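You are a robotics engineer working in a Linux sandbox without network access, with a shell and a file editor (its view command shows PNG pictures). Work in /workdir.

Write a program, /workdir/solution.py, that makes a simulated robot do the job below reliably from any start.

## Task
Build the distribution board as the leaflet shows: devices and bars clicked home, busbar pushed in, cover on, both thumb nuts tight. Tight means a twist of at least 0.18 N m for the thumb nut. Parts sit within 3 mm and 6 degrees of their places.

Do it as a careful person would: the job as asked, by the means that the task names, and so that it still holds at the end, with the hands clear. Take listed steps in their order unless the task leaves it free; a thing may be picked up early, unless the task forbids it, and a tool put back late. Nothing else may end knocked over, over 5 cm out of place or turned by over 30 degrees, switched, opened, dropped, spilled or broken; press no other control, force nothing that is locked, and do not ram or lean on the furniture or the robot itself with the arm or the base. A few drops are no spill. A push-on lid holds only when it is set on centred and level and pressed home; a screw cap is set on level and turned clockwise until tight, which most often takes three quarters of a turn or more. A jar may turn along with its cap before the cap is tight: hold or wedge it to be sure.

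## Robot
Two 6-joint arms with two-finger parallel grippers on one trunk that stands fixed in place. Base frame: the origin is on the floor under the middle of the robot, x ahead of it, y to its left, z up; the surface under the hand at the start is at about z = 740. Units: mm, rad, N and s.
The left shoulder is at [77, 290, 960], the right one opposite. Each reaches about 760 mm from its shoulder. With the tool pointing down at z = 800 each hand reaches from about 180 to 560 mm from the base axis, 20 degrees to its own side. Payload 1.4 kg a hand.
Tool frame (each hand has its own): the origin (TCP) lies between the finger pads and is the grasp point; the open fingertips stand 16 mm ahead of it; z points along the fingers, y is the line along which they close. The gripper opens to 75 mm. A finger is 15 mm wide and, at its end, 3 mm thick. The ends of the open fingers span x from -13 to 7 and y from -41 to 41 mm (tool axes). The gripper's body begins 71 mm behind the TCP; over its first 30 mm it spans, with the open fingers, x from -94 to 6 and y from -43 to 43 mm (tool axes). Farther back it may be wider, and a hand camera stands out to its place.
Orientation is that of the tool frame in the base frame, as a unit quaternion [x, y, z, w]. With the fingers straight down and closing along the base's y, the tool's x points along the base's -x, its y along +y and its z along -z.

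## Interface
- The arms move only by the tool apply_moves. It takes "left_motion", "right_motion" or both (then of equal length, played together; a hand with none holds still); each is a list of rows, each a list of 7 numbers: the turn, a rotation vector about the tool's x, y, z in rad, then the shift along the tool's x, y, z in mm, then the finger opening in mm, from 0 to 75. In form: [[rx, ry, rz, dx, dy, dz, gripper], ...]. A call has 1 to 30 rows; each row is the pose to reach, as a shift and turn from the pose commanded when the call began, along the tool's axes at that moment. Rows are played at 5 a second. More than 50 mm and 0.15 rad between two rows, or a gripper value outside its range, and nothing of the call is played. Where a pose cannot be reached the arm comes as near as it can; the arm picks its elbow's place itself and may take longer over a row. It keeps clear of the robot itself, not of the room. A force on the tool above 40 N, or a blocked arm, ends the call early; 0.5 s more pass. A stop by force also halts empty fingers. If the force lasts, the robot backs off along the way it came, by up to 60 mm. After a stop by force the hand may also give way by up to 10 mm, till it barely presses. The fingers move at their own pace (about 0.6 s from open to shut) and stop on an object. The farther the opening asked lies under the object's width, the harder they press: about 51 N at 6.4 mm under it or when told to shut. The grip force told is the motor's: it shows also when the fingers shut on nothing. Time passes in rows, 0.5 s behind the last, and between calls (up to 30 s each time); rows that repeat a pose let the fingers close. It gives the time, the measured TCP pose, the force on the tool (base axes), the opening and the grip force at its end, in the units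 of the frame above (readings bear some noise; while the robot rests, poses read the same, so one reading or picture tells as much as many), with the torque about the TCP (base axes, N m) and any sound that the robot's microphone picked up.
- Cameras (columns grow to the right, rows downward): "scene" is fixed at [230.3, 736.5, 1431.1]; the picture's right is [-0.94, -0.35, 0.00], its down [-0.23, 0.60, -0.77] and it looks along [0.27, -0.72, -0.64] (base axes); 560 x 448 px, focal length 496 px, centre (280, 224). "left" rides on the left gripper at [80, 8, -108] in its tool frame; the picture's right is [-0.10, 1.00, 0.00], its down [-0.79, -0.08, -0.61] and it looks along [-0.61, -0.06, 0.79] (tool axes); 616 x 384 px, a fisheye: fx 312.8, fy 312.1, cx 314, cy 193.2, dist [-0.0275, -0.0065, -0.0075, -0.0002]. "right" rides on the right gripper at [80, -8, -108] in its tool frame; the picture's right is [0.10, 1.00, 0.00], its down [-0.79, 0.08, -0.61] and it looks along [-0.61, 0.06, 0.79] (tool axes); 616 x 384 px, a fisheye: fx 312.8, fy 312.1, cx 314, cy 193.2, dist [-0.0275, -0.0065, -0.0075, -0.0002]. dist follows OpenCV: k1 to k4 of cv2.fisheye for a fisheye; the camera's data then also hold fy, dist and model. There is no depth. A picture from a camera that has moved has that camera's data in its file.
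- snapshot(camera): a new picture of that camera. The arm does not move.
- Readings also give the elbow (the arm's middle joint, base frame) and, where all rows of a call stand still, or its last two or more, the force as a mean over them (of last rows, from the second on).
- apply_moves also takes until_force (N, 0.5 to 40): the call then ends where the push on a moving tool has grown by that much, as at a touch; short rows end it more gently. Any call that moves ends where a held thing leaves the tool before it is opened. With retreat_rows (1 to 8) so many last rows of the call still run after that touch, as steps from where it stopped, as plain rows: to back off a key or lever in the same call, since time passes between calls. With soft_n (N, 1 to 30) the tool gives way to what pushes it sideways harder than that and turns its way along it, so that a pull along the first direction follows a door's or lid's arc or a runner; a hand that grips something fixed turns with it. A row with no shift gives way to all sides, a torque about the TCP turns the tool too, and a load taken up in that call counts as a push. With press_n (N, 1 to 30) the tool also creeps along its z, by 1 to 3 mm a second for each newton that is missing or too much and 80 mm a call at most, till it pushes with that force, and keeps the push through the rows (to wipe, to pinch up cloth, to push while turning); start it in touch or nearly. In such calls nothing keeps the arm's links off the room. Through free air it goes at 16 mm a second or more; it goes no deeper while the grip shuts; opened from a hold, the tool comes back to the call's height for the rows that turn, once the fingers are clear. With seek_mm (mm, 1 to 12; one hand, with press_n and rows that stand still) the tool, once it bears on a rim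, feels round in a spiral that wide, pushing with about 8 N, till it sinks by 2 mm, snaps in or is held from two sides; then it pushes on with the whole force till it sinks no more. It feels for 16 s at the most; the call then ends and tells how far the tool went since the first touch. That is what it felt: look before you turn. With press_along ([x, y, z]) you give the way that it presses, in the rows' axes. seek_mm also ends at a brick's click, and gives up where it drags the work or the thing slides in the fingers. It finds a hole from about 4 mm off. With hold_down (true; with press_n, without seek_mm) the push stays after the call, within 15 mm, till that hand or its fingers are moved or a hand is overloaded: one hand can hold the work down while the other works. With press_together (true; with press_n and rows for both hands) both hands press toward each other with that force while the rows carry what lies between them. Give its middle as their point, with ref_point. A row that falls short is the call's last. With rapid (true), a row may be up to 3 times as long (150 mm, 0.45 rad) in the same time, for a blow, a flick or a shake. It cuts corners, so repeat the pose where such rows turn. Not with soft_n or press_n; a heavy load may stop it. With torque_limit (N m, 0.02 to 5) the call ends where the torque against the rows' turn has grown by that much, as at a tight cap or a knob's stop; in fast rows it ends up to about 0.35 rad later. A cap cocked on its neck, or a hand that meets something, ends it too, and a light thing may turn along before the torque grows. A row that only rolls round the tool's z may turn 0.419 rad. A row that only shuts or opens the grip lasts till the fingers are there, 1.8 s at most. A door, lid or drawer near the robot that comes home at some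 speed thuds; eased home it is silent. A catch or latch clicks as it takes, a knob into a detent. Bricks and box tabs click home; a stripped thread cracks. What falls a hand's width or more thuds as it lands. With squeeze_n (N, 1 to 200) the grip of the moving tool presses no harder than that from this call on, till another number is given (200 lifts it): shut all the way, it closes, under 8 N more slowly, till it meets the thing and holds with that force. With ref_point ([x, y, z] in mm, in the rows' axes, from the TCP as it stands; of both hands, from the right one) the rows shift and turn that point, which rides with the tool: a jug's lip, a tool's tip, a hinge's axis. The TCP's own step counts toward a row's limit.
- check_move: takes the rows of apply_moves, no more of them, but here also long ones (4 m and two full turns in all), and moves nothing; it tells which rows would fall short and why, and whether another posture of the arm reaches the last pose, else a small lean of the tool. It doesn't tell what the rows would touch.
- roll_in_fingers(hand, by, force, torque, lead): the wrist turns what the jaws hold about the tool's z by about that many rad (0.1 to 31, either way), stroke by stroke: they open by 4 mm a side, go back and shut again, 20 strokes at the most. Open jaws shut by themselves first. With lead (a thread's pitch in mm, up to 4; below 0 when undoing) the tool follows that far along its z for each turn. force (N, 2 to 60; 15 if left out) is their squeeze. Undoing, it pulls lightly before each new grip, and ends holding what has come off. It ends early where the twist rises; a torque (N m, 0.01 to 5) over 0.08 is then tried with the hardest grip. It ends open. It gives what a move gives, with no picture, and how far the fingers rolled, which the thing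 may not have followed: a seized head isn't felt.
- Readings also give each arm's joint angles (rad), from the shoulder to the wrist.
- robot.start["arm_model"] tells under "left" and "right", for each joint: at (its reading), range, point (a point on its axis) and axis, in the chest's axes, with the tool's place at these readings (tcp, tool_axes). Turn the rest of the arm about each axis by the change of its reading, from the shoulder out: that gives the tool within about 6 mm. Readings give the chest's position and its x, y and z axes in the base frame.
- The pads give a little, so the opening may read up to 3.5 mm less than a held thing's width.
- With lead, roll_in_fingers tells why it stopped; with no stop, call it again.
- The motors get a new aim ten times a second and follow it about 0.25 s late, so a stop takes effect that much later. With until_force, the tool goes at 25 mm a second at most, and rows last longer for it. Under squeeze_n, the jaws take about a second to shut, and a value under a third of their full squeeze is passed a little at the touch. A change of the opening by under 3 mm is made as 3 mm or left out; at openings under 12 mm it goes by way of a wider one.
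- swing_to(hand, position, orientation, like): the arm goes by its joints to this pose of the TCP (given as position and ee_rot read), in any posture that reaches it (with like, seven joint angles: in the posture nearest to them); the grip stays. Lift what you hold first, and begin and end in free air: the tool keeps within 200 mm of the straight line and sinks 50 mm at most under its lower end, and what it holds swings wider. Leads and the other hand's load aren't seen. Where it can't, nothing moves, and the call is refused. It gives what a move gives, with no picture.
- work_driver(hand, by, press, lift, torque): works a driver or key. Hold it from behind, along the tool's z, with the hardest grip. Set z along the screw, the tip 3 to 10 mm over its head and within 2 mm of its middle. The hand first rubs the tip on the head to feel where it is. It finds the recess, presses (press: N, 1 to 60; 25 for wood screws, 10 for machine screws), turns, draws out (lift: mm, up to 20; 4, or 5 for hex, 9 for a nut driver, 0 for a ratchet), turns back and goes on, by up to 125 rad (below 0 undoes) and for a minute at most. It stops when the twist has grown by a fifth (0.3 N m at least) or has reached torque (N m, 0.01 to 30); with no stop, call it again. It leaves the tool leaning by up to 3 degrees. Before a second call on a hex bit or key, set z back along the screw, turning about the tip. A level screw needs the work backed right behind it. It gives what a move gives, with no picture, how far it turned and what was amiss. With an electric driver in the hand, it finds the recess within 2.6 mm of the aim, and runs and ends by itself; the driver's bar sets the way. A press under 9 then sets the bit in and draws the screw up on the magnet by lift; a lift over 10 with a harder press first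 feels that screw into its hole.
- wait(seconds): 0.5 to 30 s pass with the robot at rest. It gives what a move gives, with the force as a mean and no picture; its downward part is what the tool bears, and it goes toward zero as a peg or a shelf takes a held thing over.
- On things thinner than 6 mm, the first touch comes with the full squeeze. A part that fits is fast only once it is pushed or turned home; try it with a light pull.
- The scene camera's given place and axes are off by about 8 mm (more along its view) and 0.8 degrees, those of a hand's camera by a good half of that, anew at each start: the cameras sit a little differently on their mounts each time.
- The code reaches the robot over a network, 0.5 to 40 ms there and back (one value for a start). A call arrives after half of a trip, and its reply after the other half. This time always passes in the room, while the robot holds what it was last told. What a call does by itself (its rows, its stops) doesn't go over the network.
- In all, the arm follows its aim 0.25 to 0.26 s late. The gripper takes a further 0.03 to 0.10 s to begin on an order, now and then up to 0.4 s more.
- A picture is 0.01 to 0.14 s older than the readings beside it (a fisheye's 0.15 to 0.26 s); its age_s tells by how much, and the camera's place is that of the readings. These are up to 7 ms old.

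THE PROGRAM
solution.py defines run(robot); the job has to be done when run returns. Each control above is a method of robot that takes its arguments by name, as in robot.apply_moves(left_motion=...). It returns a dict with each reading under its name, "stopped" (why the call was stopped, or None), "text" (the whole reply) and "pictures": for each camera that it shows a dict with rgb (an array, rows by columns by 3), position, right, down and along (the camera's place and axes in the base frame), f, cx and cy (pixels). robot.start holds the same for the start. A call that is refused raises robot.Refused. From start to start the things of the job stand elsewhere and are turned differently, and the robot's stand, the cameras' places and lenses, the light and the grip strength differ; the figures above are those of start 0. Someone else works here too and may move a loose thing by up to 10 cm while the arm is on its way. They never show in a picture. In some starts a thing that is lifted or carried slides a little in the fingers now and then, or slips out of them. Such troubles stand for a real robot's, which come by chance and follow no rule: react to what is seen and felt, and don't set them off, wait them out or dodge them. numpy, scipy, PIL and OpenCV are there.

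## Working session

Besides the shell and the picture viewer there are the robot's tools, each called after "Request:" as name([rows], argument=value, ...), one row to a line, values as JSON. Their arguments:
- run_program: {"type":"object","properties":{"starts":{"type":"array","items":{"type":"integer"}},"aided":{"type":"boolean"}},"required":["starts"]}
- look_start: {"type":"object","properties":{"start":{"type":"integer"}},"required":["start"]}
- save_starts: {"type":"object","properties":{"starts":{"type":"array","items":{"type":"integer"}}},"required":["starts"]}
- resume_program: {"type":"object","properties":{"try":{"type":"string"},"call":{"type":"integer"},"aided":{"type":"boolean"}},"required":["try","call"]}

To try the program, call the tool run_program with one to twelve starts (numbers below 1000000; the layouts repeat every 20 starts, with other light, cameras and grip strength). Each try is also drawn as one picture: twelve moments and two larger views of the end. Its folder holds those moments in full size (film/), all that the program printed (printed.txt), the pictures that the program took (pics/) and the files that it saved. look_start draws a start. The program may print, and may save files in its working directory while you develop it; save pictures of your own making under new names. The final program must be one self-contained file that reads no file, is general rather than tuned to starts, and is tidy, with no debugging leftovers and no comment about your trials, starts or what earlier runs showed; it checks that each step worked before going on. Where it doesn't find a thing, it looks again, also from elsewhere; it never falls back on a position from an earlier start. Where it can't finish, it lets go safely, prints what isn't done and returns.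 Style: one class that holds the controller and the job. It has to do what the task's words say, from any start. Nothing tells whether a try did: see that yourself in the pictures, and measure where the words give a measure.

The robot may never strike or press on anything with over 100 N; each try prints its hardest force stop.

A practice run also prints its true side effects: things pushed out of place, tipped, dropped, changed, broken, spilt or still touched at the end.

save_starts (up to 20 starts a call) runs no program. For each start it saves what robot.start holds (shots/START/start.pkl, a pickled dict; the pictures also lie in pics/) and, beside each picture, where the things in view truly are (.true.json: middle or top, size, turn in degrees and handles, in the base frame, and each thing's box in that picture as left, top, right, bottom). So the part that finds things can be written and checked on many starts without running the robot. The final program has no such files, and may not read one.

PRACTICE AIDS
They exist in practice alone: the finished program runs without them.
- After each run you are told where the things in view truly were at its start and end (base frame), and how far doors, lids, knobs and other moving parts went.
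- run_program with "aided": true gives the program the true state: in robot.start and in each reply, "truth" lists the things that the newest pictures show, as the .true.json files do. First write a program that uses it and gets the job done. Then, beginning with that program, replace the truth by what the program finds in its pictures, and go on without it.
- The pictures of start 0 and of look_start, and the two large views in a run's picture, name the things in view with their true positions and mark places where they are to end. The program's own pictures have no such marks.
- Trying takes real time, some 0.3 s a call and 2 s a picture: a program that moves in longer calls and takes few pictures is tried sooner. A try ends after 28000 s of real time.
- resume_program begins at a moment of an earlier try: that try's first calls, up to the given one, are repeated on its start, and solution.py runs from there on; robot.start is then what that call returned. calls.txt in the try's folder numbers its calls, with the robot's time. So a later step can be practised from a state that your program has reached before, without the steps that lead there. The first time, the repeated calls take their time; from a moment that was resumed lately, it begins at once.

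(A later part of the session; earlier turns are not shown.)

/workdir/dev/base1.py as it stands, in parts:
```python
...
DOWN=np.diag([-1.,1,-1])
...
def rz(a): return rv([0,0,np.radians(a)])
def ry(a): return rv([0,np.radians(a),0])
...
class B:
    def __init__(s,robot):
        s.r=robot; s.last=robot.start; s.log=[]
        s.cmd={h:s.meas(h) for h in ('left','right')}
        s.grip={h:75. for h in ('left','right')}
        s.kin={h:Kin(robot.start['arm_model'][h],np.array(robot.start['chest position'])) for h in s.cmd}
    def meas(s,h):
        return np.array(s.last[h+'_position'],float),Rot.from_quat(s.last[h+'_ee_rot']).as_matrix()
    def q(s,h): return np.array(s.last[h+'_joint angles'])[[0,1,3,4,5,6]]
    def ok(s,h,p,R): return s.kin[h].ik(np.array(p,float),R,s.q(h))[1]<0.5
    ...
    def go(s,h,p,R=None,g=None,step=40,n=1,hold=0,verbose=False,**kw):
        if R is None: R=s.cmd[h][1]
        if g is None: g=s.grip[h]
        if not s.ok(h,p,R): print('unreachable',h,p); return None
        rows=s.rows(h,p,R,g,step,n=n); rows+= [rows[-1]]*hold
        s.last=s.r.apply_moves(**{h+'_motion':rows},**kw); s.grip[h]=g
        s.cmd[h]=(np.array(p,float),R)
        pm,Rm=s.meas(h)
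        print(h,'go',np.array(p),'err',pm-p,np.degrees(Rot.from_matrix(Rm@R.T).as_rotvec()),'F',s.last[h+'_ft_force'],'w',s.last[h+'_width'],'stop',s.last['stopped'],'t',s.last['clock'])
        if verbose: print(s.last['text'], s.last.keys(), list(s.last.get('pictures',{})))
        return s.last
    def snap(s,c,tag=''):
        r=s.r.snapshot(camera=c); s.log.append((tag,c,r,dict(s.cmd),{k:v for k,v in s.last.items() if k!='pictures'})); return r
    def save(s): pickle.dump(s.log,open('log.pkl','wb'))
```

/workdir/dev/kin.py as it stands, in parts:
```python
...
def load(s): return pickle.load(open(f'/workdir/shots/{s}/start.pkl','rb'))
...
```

View /workdir/tmp/a.png

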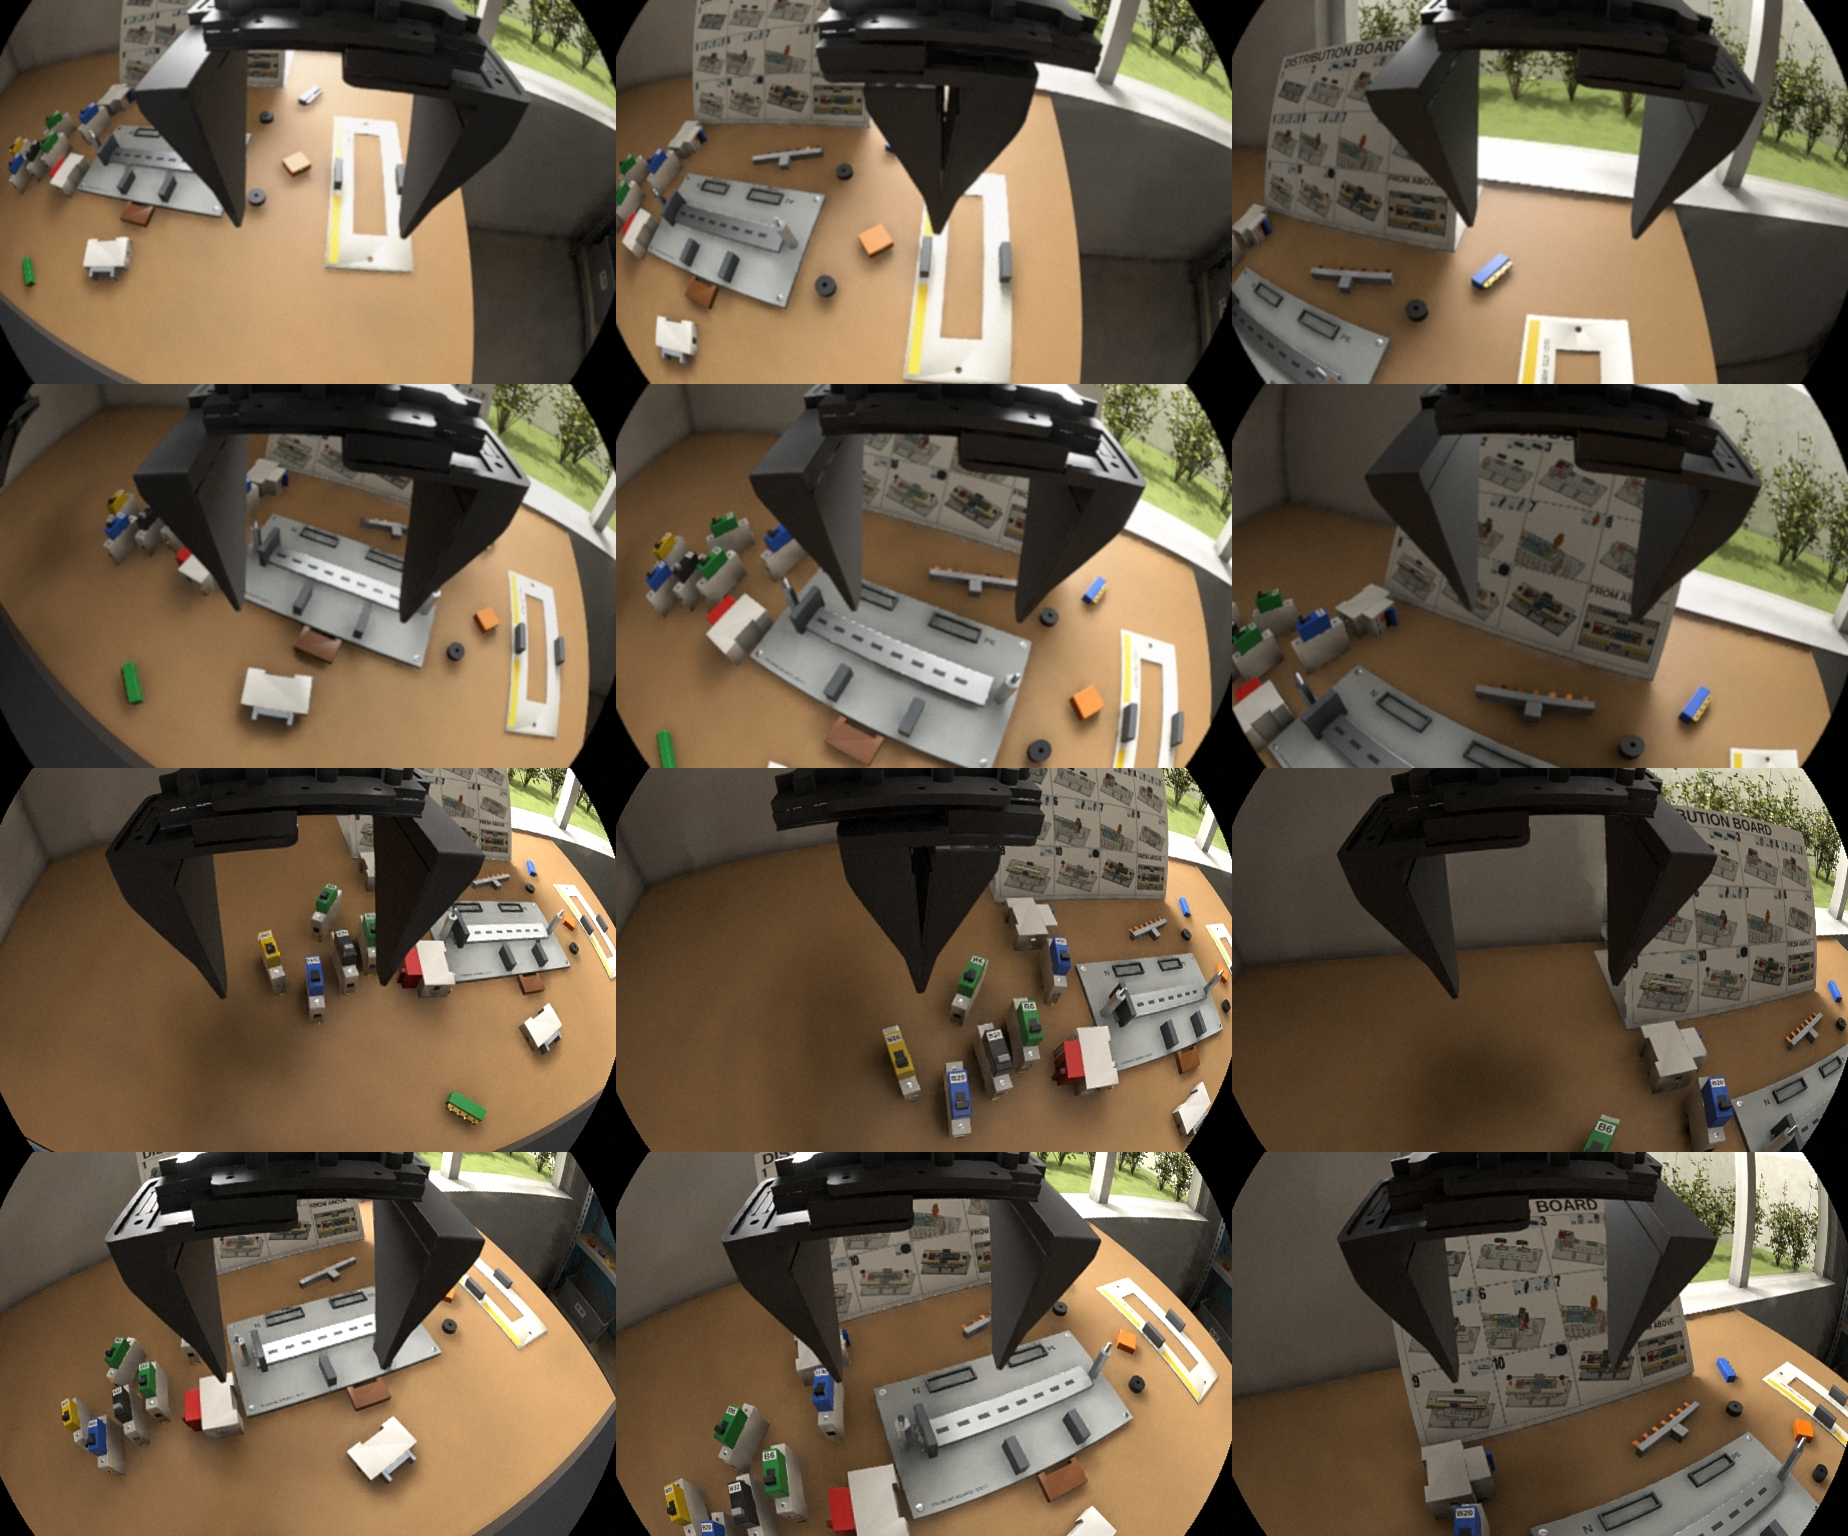

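```bash
cd /workdir; mkdir -p src; cat > src/a_geom.py <<'E'
import itertools
from types import SimpleNamespace as Record

import cv2
import numpy as np
from scipy import ndimage
from scipy.spatial.transform import Rotation

# ---------------------------------------------------------------- poses (4 x 4, mm)

X, Y, Z = np.eye(3)


def turn(axis, degrees):
    """Pose that turns about an axis through the origin."""
    return twist(np.r_[0, 0, 0, np.radians(degrees) * np.asarray(axis, float)])


def shift(x=0.0, y=0.0, z=0.0):
    pose = np.eye(4)
    pose[:3, 3] = x, y, z
    return pose


def twist(step):
    """Pose from a shift followed by a rotation vector."""
    pose = shift(*step[:3])
    pose[:3, :3] = cv2.Rodrigues(np.array(step[3:], float))[0]
    return pose


def untwist(pose):
    return np.r_[pose[:3, 3], Rotation.from_matrix(pose[:3, :3]).as_rotvec()]


def inverse(pose):
    back = np.eye(4)
    back[:3, :3] = pose[:3, :3].T
    back[:3, 3] = -pose[:3, :3].T @ pose[:3, 3]
    return back


def carry(pose, points):
    return np.asarray(points, float) @ pose[:3, :3].T + pose[:3, 3]


def apart(one, other):
    """Distance in mm and angle in degrees between two poses."""
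    cosine = (np.trace(one[:3, :3].T @ other[:3, :3]) - 1) / 2
    return np.linalg.norm(one[:3, 3] - other[:3, 3]), np.degrees(np.arccos(np.clip(cosine, -1, 1)))


def unit(vectors):
    return vectors / (np.linalg.norm(vectors, axis=-1, keepdims=True) + 1e-12)


# ---------------------------------------------------------------- fisheye lens


def lens_of(picture):
    return Record(focal=np.array([picture["f"], picture["fy"]]), centre=np.array([picture["cx"], picture["cy"]]),
                  dist=np.array(picture["dist"]), size=picture["rgb"].shape[1::-1])


def bend(lens, angle):
    square = angle * angle
    k = lens.dist
    return 1 + square * (k[0] + square * (k[1] + square * (k[2] + square * k[3])))


def project(lens, points):
    """Pixels of points that are given in the camera's frame."""
    radius = np.hypot(points[..., 0], points[..., 1]) + 1e-9
    angle = np.minimum(np.arctan2(radius, points[..., 2]), 1.35)
    return points[..., :2] * (angle * bend(lens, angle) / radius)[..., None] * lens.focal + lens.centre - 0.5


def rays(lens, pixels):
    """Directions in the camera's frame of pixels."""
    flat = (np.asarray(pixels, float) + 0.5 - lens.centre) / lens.focal
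    radius = np.linalg.norm(flat, axis=-1) + 1e-9
    angle = radius
    for _ in range(6):
        angle = np.minimum(radius / bend(lens, angle), 1.35)
    return np.concatenate([flat * (np.sin(angle) / radius)[..., None], np.cos(angle)[..., None]], -1)


# ---------------------------------------------------------------- shapes made of painted boxes


def box(paint, x, y, z, pose=None):
    """A box from its ranges; a single number stands for a range around zero."""
    ranges = np.array([r if np.iterable(r) else (-r, r) for r in (x, y, z)], float)
    frame = (np.eye(4) if pose is None else pose) @ shift(*ranges.mean(1))
    return [(paint, frame, np.abs(ranges[:, 1] - ranges[:, 0]) / 2)]


def prism(paint, sides, radius, z, pose=None):
    """A regular prism along z with the given corner radius, as crossed boxes."""
    pose = np.eye(4) if pose is None else pose
    half = np.pi / sides
    return [piece for k in range(sides // 2) for piece in
            box(paint, radius * np.cos(half), radius * np.sin(half), z, pose @ turn(Z, 360 * k / sides))]


def shape(pieces, spacing=2.0):
    """Collects boxes and samples the creases and paint borders of their union."""
    form = Record(paint=np.array([PAINTS.index(p[0]) for p in pieces]), half=np.array([p[2] for p in pieces]),
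                  centre=np.array([p[1][:3, 3] for p in pieces]), axes=np.array([p[1][:3, :3] for p in pieces]))
    samples = []
    for index, (_, frame, half) in enumerate(pieces):
        for along, one, other in itertools.product(range(3), (-1, 1), (-1, 1)):
            if half[along] < 0.6:
                continue
            count = max(1, int(2 * half[along] / spacing))
            a, b = (along + 1) % 3, (along + 2) % 3
            corner = frame[:3, 3] + one * half[a] * frame[:3, a] + other * half[b] * frame[:3, b]
            for step in ((np.arange(count) + 0.5) / count * 2 - 1) * half[along]:
                samples.append([corner + step * frame[:3, along], frame[:3, along], one * frame[:3, a],
                                other * frame[:3, b], [index, a * 2 + (one > 0), b * 2 + (other > 0)]])
    samples = np.array(samples)
    point, _, a, b = samples[:, :4].transpose(1, 0, 2)
    inner, side_a, side_b, outer = (paint_at(form, point + 0.02 * (i * a + j * b))
                                    for i, j in ((-1, -1), (1, -1), (-1, 1), (1, 1)))
    flat = (outer < 0) & (((side_a == inner) & (side_b < 0)) | ((side_b == inner) & (side_a < 0)))
    buried = (side_a >= 0) & (side_b >= 0) & (outer >= 0)
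    samples = samples[~flat & ~buried]
    _, first = np.unique(np.round(samples[:, 0] / 0.7), axis=0, return_index=True)
    form.points, form.tangents, form.source = samples[first, 0], samples[first, 1], samples[first, 4].astype(int)
    corners = np.array(list(itertools.product((-1, 1), repeat=3)))
    form.corners = (np.einsum("bij,bkj->bki", form.axes, corners * form.half[:, None]) + form.centre[:, None])
    form.low, form.high = form.corners.min((0, 1)), form.corners.max((0, 1))
    return form


def gaps(form, points):
    """Signed distances of points (rows) to each box (columns)."""
    local = np.abs(np.einsum("nbi,bij->nbj", points[:, None] - form.centre, form.axes)) - form.half
    return np.linalg.norm(np.maximum(local, 0), axis=2) + np.minimum(local.max(2), 0)


def paint_at(form, points):
    inside = gaps(form, points) < 0
    last = inside.shape[1] - 1 - inside[:, ::-1].argmax(1)
    return np.where(inside.any(1), form.paint[last], -1)


def cast(form, pose, directions):
    """Range, paint and normal where rays from the origin first meet a shape at a pose."""
    axes = (pose[:3, :3] @ form.axes).astype(np.float32)
    start = -np.einsum("bi,bij->jb", carry(pose, form.centre), axes).astype(np.float32)[:, None]
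    slope = directions.astype(np.float32) @ axes.transpose(2, 1, 0)
    slope[np.abs(slope) < 1e-7] = 1e-7
    middle, reach = -start / slope, form.half.T.astype(np.float32)[:, None] / np.abs(slope)
    entry = middle - reach
    near = entry.max(0)
    near[(near > (middle + reach).min(0)) | (near < 0)] = np.inf
    rows, hit = np.arange(len(directions)), near.argmin(1)
    face = entry[:, rows, hit].argmax(0)
    normal = -np.sign(slope[face, rows, hit])[:, None] * axes[hit, :, face]
    return near[rows, hit], form.paint[hit], normal
E
cat > src/b_models.py <<'E'
COLOURS = {
    "table": (185, 135, 90), "plate": (170, 173, 172), "steel": (190, 190, 190), "slate": (75, 75, 76),
    "grey": (135, 135, 136), "black": (48, 47, 46), "white": (225, 220, 208), "red": (190, 42, 38),
    "blue": (48, 85, 175), "green": (45, 135, 60), "yellow": (215, 175, 40), "orange": (235, 120, 35),
    "brown": (120, 68, 42), "brass": (195, 150, 60), "copper": (190, 105, 55),
}
PAINTS = list(COLOURS)
E
cat > dev/lib.py <<'E'
import glob, pickle, json, sys, os
from PIL import Image
for _f in sorted(glob.glob('/workdir/src/[a-x]_*.py')): exec(compile(open(_f).read(),_f,'exec'))
np.set_printoptions(precision=2,suppress=True,linewidth=200)
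def campose(p):
    T=np.eye(4); R=np.array([p['right'],p['down'],p['along']],float).T; u,_,v=np.linalg.svd(R); T[:3,:3]=u@v; T[:3,3]=p['position']; return T
def oldlog(run):
    out=[]
    for tag,c,r,cmd,last in pickle.load(open(f'/workdir/runs/{run}/log.pkl','rb')):
        if c=='scene': continue
        p=r['pictures'][c]
        T=np.eye(4); T[:3,:3]=Rotation.from_quat(last[c+'_ee_rot']).as_matrix(); T[:3,3]=last[c+'_position']
        out.append(Record(hand=c,rgb=p['rgb'],lens=lens_of(p),pose=campose(p),tool=T,q=np.array(last[c+'_joint angles'])[[0,1,3,4,5,6]],width=last[c+'_width'],truth=r.get('truth'),last=last))
    return out
def zoom(rgb,boxx,sc,path,grid=20,gain=1.0,pts=()):
    x0,y0,x1,y1=boxx
    im=cv2.resize(np.clip(rgb[y0:y1,x0:x1]*gain,0,255).astype(np.uint8),None,fx=sc,fy=sc,interpolation=cv2.INTER_CUBIC)
    for P,col in pts:
        for u,v in P: cv2.circle(im,(int(((u-x0+.5)*sc-.5)*16),int(((v-y0+.5)*sc-.5)*16)),14,col,-1,cv2.LINE_AA,4)
    if grid:
        for x in range(-(-x0//grid)*grid,x1,grid): cv2.line(im,(int((x-x0+.5)*sc),0),(int((x-x0+.5)*sc),8),(255,255,0)); cv2.putText(im,str(x),(int((x-x0)*sc)-8,20),0,0.35,(255,255,0))
        for y in range(-(-y0//grid)*grid,y1,grid): cv2.line(im,(0,int((y-y0+.5)*sc)),(8,int((y-y0+.5)*sc)),(255,255,0)); cv2.putText(im,str(y),(10,int((y-y0)*sc)+5),0,0.35,(255,255,0))
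    if path: Image.fromarray(im).save(path)
    return im
E
cd dev; python3 - <<'E'
from lib import *
V=oldlog('004_start0')
zoom(V[3].rgb[::-1,::-1],(20,120,480,384),4,'../tmp/a.png',gain=1.15)
print(V[3].pose,V[3].truth[:1] if isinstance(V[3].truth,list) else V[3].truth.keys())
E
```

```text
[[  -0.1     0.78    0.61  400.8 ]
 [   1.      0.08    0.06 -144.8 ]
 [  -0.      0.62   -0.79  940.6 ]
 [   0.      0.      0.      1.  ]] [{'name': 'comb busbar', 'centre': [634.0, -9.0, 747.0], 'size': [126.0, 40.0, 14.0], 'yaw': -99.0, 'tilt': 0, 'foot_top_z': [740.0, 754.0]}]
```

View /workdir/tmp/a.png

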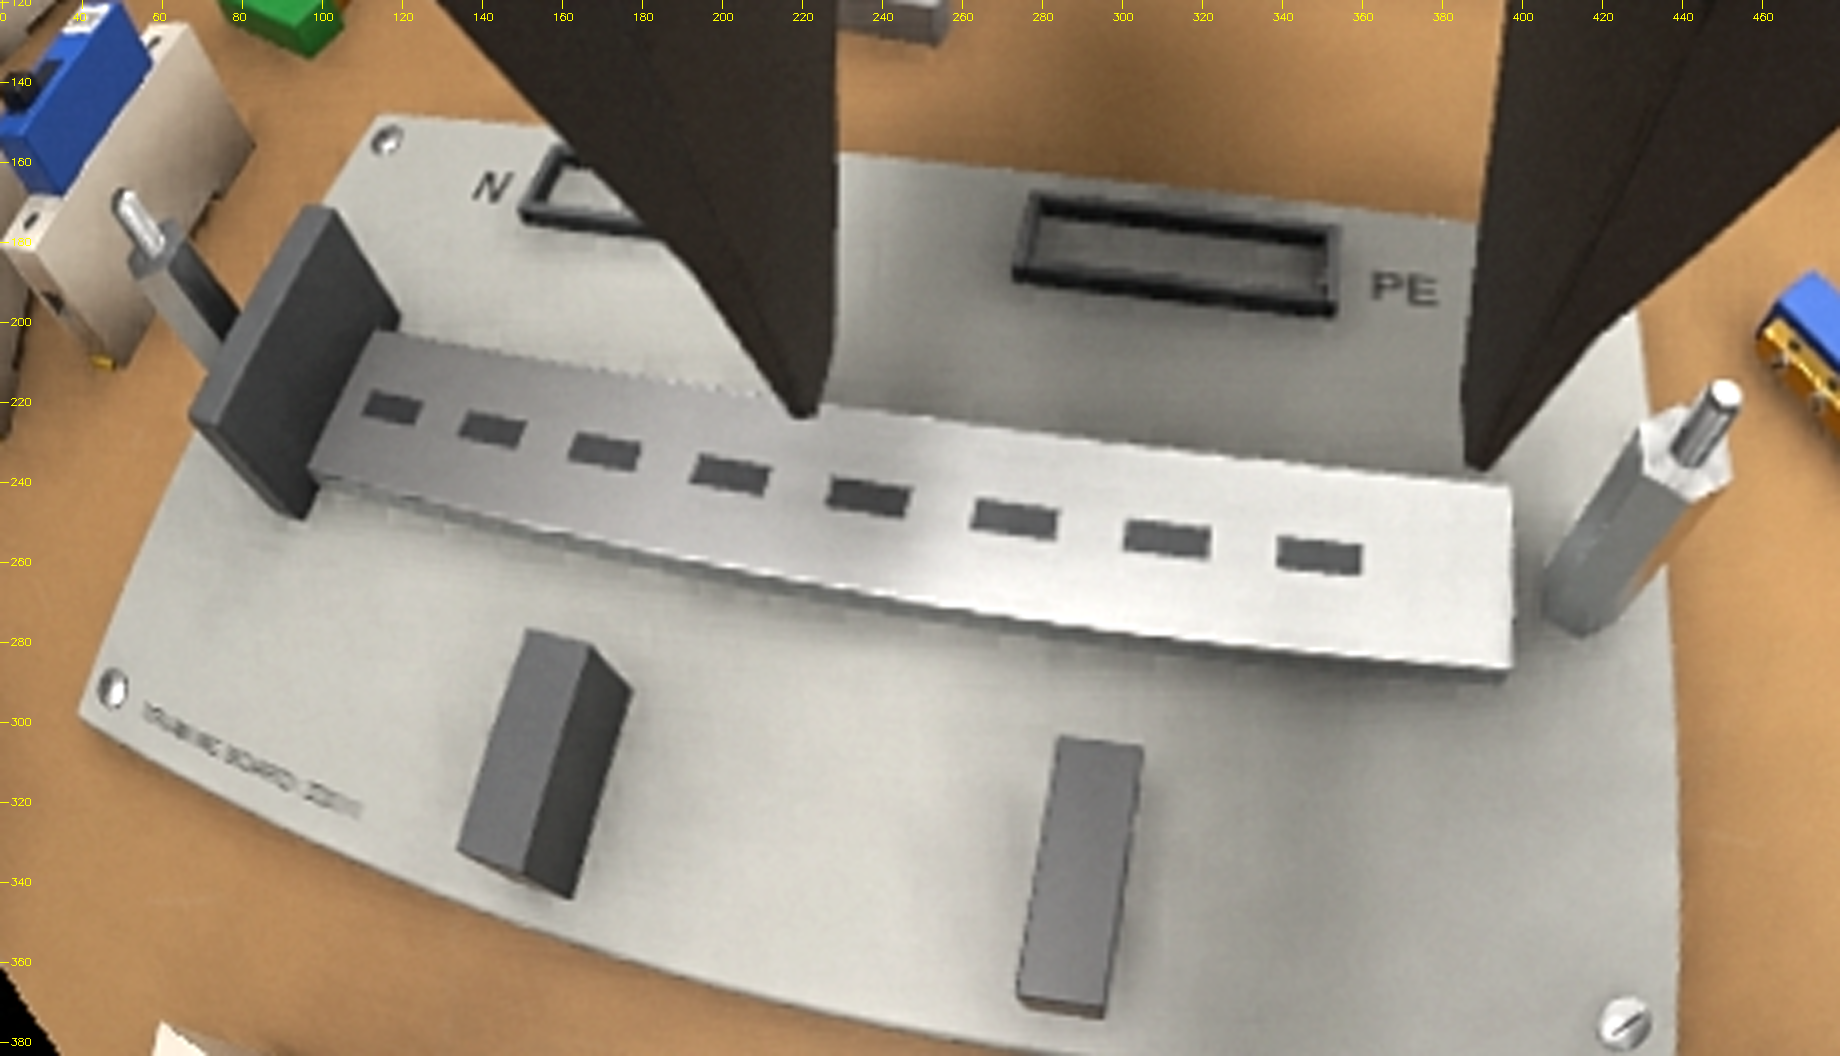

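```bash
cd /workdir/dev; python3 - <<'E'
from lib import *
from scipy.optimize import least_squares
V=oldlog('004_start0'); v=V[3]
def px(u,w): return np.array([615-((u+.5)/4-.5+20),383-((w+.5)/4-.5+120)])
B0=shift(482,-56,746)@turn(Z,-90)
def onz(C,uv,z):
    d=C[:3,:3]@rays(v.lens,px(*uv)); return C[:3,3]+d*(z-C[2,3])/d[2]
def res(x):
    C=twist(x[:6])@inverse(B0)@v.pose; W=150;H=x[7]; s=x[6]
    r=[onz(C,(374,114),0)[:2]-[-W,H],onz(C,(80,712),0)[:2]-[-W,-H],onz(C,(386,140),1)[:2]-[-W+s,H-s],onz(C,(112,690),1)[:2]-[-W+s,-H+s],onz(C,(1624,1022),1)[:2]-[W-s,-H+s],
     [onz(C,(1640,320),0)[0]-W,onz(C,(1678,800),0)[0]-W,onz(C,(600,942),0)[1]+H,onz(C,(1470,222),0)[1]-H,onz(C,(850,154),0)[1]-H]]
    return np.concatenate(r)
o=least_squares(res,np.r_[np.zeros(6),8,80]); print(o.x,o.fun)
C=twist(o.x[:6])@inverse(B0)@v.pose; print(C)
def vert(bot,top):
    p=onz(C,bot,0); r=least_squares(lambda z:onz(C,top,z[0])[:2]-p[:2],[10]); return p,r.x,r.fun
print('stop',vert((303,519),(212,424)),vert((400,316),(330,208)),onz(C,(190,414),30),onz(C,(310,205),30))
print('rest1',vert((573,898),(524,875)),vert((632,690),(590,645)),onz(C,(458,850),20))
print('rest2',[onz(C,p,20) for p in [(1058,738),(1143,746),(1105,1005),(1016,995)]])
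print('post',vert((1590,598),(1684,455)),vert((1590,598),(1724,396)))
for z in (7.5,): print('rail',[onz(C,p,z) for p in [(378,333),(310,470),(1508,487),(1512,667)]],[onz(C,p,z) for p in [(372,393),(415,428),(1280,537),(1361,576)]])
print('PE',vert((1334,317),(1337,308)),[onz(C,p,5) for p in [(1031,192),(1341,226),(1012,272),(1337,308),(1040,200),(1328,232),(520,210)]])
print('lpost',[onz(C,(162,247),z) for z in (40,45,50)],[onz(C,(122,198),z) for z in (55,60,65)])
pickle.dump(C,open('../tmp/C3.pkl','wb'))
E
```

```text
[-26.16 -12.46  -5.07   0.    -0.01   0.04   9.31  83.93] [-0.65  0.02  0.05  0.3   0.86  0.02 -0.25 -0.9  -0.31 -0.01  0.33 -0.03  0.6   0.04 -0.08]
[[ -0.99  -0.11  -0.07  63.18]
 [ -0.13   0.78   0.61 -90.91]
 [ -0.02   0.62  -0.79 190.41]
 [  0.     0.     0.     1.  ]]
stop (array([-106.88,  -24.84,    0.  ]), array([35.25]), array([-0.07, -0.19])) (array([-106.63,   26.04,    0.  ]), array([35.37]), array([-0.13, -0.19])) [-120.1   -22.11   30.  ] [-118.81   30.02   30.  ]
rest1 (array([-23.88, -77.51,   0.  ]), array([18.88]), array([-0.05, -0.3 ])) (array([-23.78, -39.68,   0.  ]), array([20.07]), array([0.03, 0.05])) [-35.35 -77.64  20.  ]
rest2 [array([ 49.12, -39.84,  20.  ]), array([ 61.05, -39.32,  20.  ]), array([ 61.01, -77.29,  20.  ]), array([ 49.32, -77.71,  20.  ])]
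post (array([134.68,   0.3 ,   0.  ]), array([47.03]), array([-1.45,  1.1 ])) (array([134.68,   0.3 ,   0.  ]), array([62.31]), array([-1.56,  1.18]))
rail [array([-103.41,   16.46,    7.5 ]), array([-103.9,  -17.1,    7.5]), array([117.64,  16.86,   7.5 ]), array([117.87, -16.68,   7.5 ])] [array([-97.29,   2.56,   7.5 ]), array([-82.87,  -2.91,   7.5 ]), array([78.53,  2.91,  7.5 ]), array([92.28, -2.7 ,  7.5 ])]
PE (array([86.46, 55.07,  0.  ]), array([2.94]), array([ 0.15, -0.02])) [array([24.35, 73.87,  5.  ]), array([86.57, 74.09,  5.  ]), array([24.52, 53.11,  5.  ]), array([86.35, 53.44,  5.  ]), array([26.53, 72.  ,  5.  ]), array([84.01, 72.1 ,  5.  ]), array([-85.55,  54.5 ,   5.  ])]
lpost [array([-143.93,    7.26,   40.  ]), array([-137.05,    4.  ,   45.  ]), array([-130.16,    0.74,   50.  ])] [array([-145.95,    7.1 ,   55.  ]), array([-138.23,    3.48,   60.  ]), array([-130.51,   -0.14,   65.  ])]
```

```bash
cd /workdir; sed -i "s/^        print(h,'go'/        print(file=LOG,*(h,'go'/; s/'t',s.last\['clock'\])$/'t',s.last['clock']))/" dev/base1.py; sed -i "s/^DOWN=/LOG=open('log.txt','w',buffering=1) if os.path.exists('.link') else None\nDOWN=/" dev/base1.py; cat dev/base1.py > solution.py; cat >> solution.py <<'E'
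def run(robot):
    b=B(robot)
    b.go('left',[330,200,1020],rz(-45)@ry(-30)@DOWN,0)
    b.go('left',[350,70,1040],rz(-90)@ry(-45)@DOWN,0)
    for p,yaw,g in (([400,-70,880],0,75),([400,-70,880],0,0),([350,-50,880],90,75),([350,-50,880],90,0),([350,-70,880],45,75),([380,-150,880],-60,75)):
        b.go('right',p,rz(yaw)@DOWN,g,hold=4); b.snap('left'); b.snap('right')
    b.go('right',[400,-200,880],DOWN,75,hold=4); b.snap('left')
    b.go('left',[280,400,1000],DOWN)
    b.go('right',[330,-330,850],ry(5)@DOWN,75,hold=4)
    for g in (75,55,35,15,0):
        b.go('right',[330,-330,850],None,g,hold=4); b.snap('right')
    b.snap('scene')
    b.save()
E
```

```text
(no output)
```

Request:
run_program(starts=[3], aided=true)

```text
start 3: the program ran to its end; ended at 39 s after 35 calls; force stops 0; side effects: none; picture: runs/006_start3/film.png
truly, at the start (base frame, mm): comb busbar middle [643.0, -132.0, 747.0], turned -90.0 degrees; board cover middle [622.0, -460.0, 751.0], turned 173.0 degrees; main switch middle [341.0, 158.0, 758.0], turned -116.0 degrees; earth leakage breaker middle [460.0, 121.0, 758.0], turned 157.0 degrees; circuit breaker middle [553.0, 290.0, 777.0], turned -70.0 degrees; circuit breaker middle [638.0, 31.0, 777.0], turned -95.0 degrees; circuit breaker middle [487.0, 188.0, 777.0], turned -85.0 degrees; circuit breaker middle [420.0, 325.0, 777.0], turned -81.0 degrees; circuit breaker middle [408.0, 251.0, 777.0], turned -117.0 degrees; circuit breaker middle [596.0, 200.0, 777.0], turned -94.0 degrees; arrester socket middle [310.0, -96.0, 749.0], turned 161.0 degrees; end stop middle [598.0, -286.0, 745.0], turned -133.0 degrees; arrester cartridge middle [339.0, -305.0, 747.0], turned 86.0 degrees; neutral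 bar middle [488.0, -293.0, 747.0], turned -174.0 degrees; earth bar middle [643.0, 133.0, 747.0], turned 147.0 degrees; thumb nut middle [359.0, -226.0, 746.0], turned -79.0 degrees
truly, at the end (base frame, mm): comb busbar middle [643.0, -132.0, 747.0], turned -90.0 degrees; board cover middle [622.0, -460.0, 751.0], turned 173.0 degrees; main switch middle [341.0, 158.0, 758.0], turned -116.0 degrees; earth leakage breaker middle [460.0, 121.0, 758.0], turned 157.0 degrees; circuit breaker middle [553.0, 290.0, 777.0], turned -70.0 degrees; circuit breaker middle [638.0, 31.0, 777.0], turned -95.0 degrees; circuit breaker middle [487.0, 188.0, 777.0], turned -85.0 degrees; circuit breaker middle [420.0, 325.0, 777.0], turned -81.0 degrees; circuit breaker middle [408.0, 251.0, 777.0], turned -117.0 degrees; circuit breaker middle [596.0, 200.0, 777.0], turned -94.0 degrees; arrester socket middle [310.0, -96.0, 749.0], turned 161.0 degrees; end stop middle [598.0, -286.0, 745.0], turned -133.0 degrees; arrester cartridge middle [339.0, -305.0, 747.0], turned 86.0 degrees; neutral bar middle [488.0, -293.0, 747.0], turned -174.0 degrees; earth bar middle [643.0, 133.0, 747.0], turned 147.0 degrees; thumb nut middle [359.0, -226.0, 746.0], turned -79.0 degrees
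```

```bash
cd /workdir; ls runs | tail -1; cat runs/006_start3/log.txt | cut -c1-120 | head -12; cd dev; python3 - <<'E'
from lib import *
V=[v for v in oldlog('006_start3') if v.hand=='left']
ims=[]
for v in [V[i] for i in (0,2,3,5)]:
    # pinhole re-projection in the right tool's nominal frame direction
    im=zoom(v.rgb[::-1,::-1],(130,60,530,384),2.2,None,gain=1.8)
    ims.append(im)
Image.fromarray(np.vstack([np.hstack(ims[:2]),np.hstack(ims[2:])])).save('../tmp/a.png')
E
```

```text
006_start3
left go [ 330  200 1020] err [-0.8 -0.9 -0.8] [0.04 0.14 0.08] F [0.9, 0.3, 1.4] w 0.0 stop None t 2.2
left go [ 350   70 1040] err [2.1 3.3 1.9] [-0.   -0.25  0.45] F [-1.4, -0.2, -1.9] w 0.0 stop None t 4.1
right go [400 -70 880] err [-0.8 -0.8  0.6] [0.   0.23 0.11] F [0.5, -0.3, -0.4] w 75.0 stop None t 6.5
right go [400 -70 880] err [-0.4 -0.9  0. ] [-0.11  0.11 -0.11] F [-0.4, -0.3, -1.0] w 0.0 stop None t 8.5
right go [350 -50 880] err [ 0.6 -0.5 -1.5] [-0.24  0.4  -0.4 ] F [0.2, 0.5, -0.5] w 75.0 stop None t 12.5
right go [350 -50 880] err [-0.5 -1.3 -0.7] [-0.24  0.41 -0.16] F [-0.3, -0.8, -0.2] w 0.0 stop None t 14.6
right go [350 -70 880] err [-1.4  0.1 -3.3] [-0.39  0.34  0.54] F [-0.4, -0.2, 0.4] w 75.0 stop None t 17.4
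right go [ 380 -150  880] err [-1.6  0.5 -1.3] [-0.14  0.21  0.41] F [0.8, 0.7, 0.2] w 75.0 stop None t 21.9
right go [ 400 -200  880] err [-1.3  1.1  1. ] [ 0.11 -0.11 -0.11] F [-0.3, 0.0, -0.1] w 75.0 stop None t 25.1
left go [ 280  400 1000] err [-0.1 -1.2 -0.7] [ 0.    0.   -0.46] F [-1.5, -0.8, -0.9] w 0.0 stop None t 28.5
right go [ 330 -330  850] err [-0.3  1.9  0. ] [-0.    0.16 -0.11] F [0.1, 0.2, 0.1] w 75.0 stop None t 30.6
right go [ 330 -330  850] err [-0.3  1.9  0. ] [-0.    0.16 -0.11] F [0.4, -0.8, 0.0] w 75.0 stop None t 32.2
```

View /workdir/tmp/a.png

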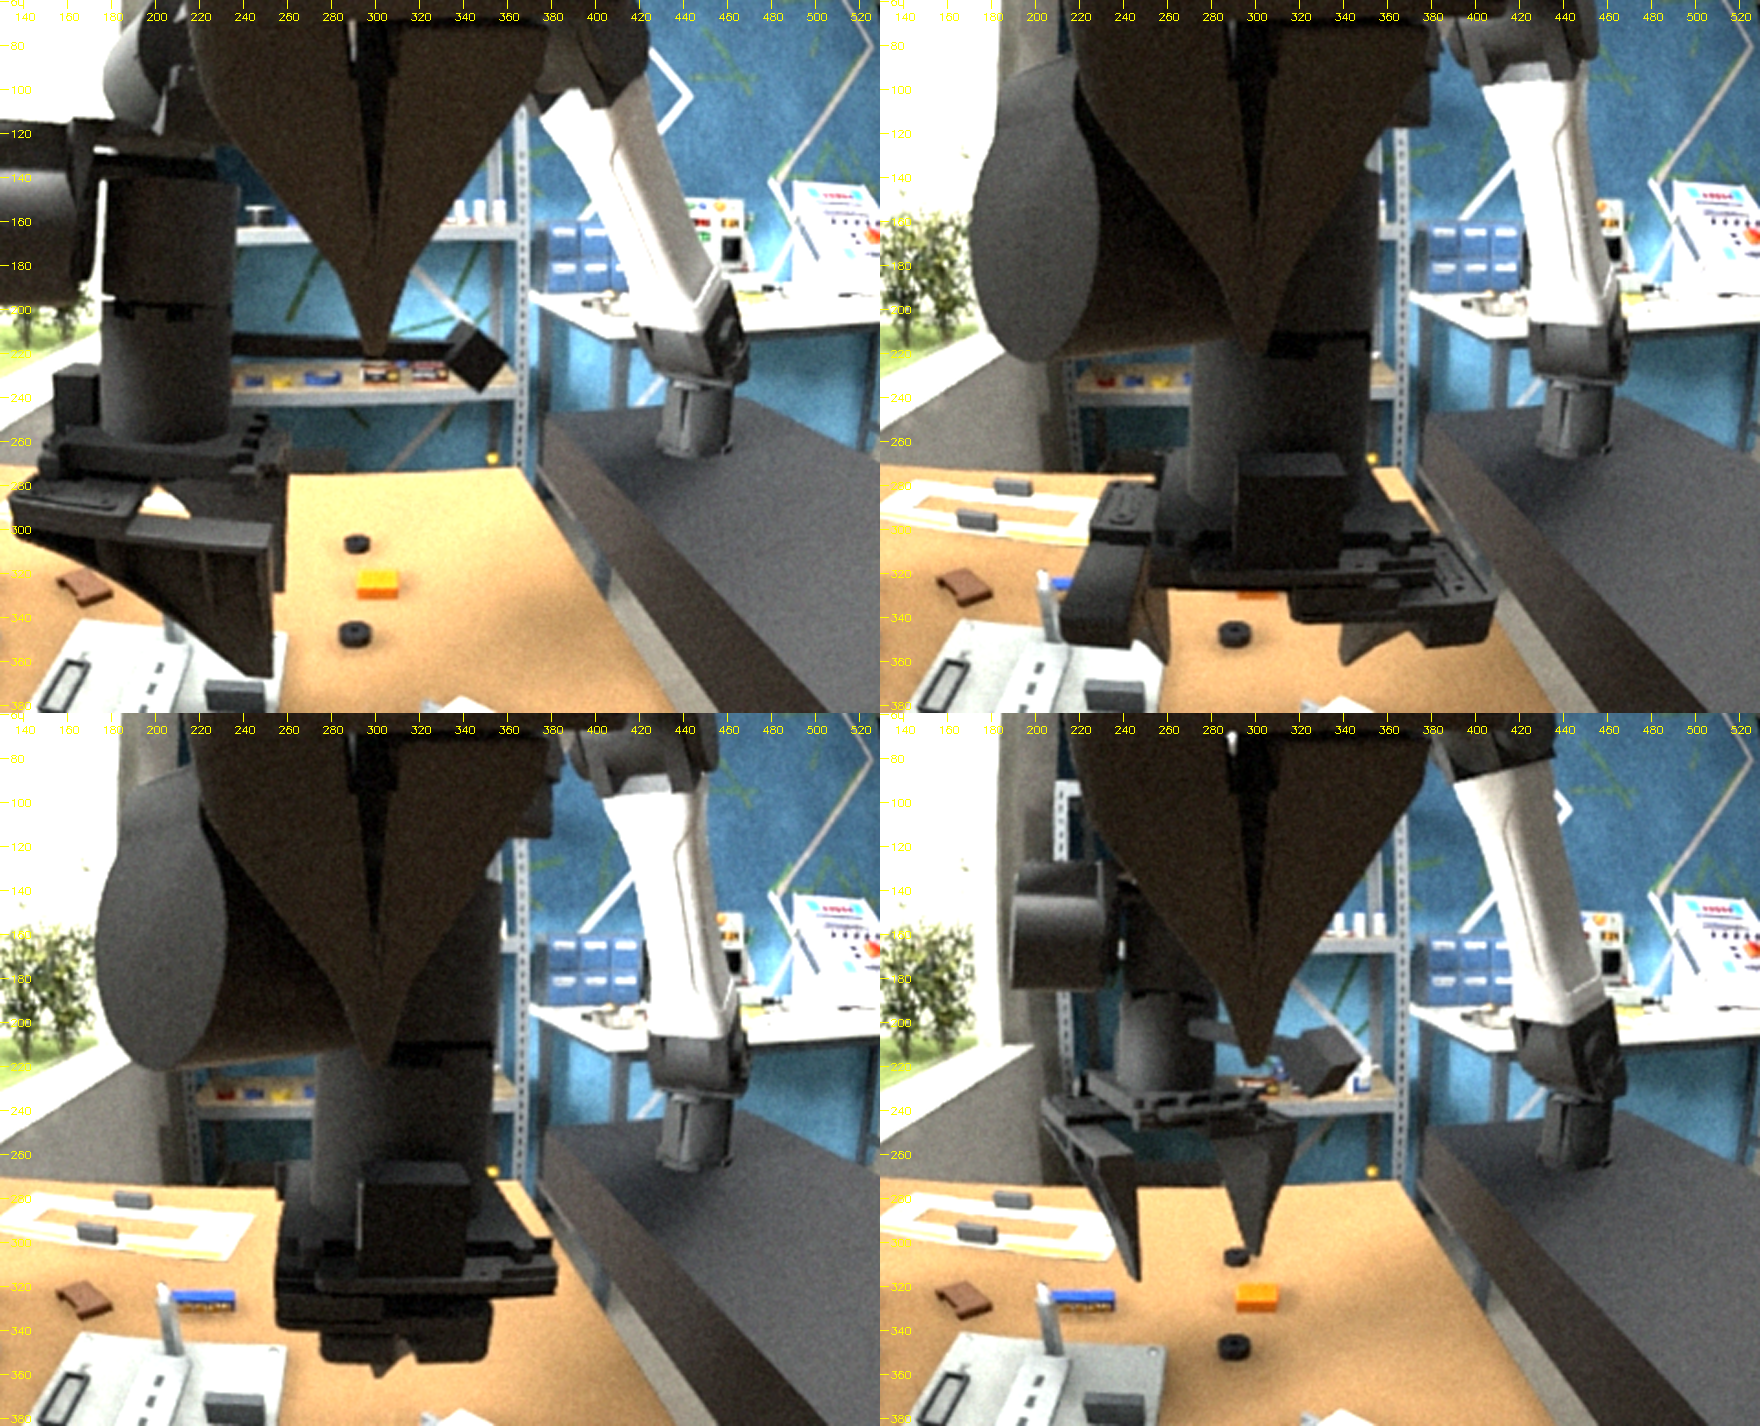

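```bash
cd /workdir/dev; python3 - <<'E'
from lib import *
V=[v for v in oldlog('006_start3') if v.hand=='right'][-5:]
print([v.width for v in V])
for v in V[:1]: print(inverse(v.tool)@v.pose)
g=lambda v:(255*(v.rgb[::-1,::-1]/255.)**0.5)
a=zoom(g(V[0]),(90,0,550,260),3.6,None)
b=np.hstack([zoom(g(V[0]),(205,170,265,240),9,None,grid=10),zoom(g(V[0]),(370,180,434,250),9,None,grid=10),zoom(g(V[4]),(290,175,350,245),9,None,grid=10)])
Image.fromarray(np.vstack([a,b])).save('../tmp/a.png')
E
```

```text
[75.0, 55.0, 35.0, 15.0, 0.0]
[[   0.1    -0.79   -0.61   79.94]
 [   1.      0.08    0.06   -7.85]
 [   0.     -0.61    0.79 -108.25]
 [   0.      0.      0.      1.  ]]
```

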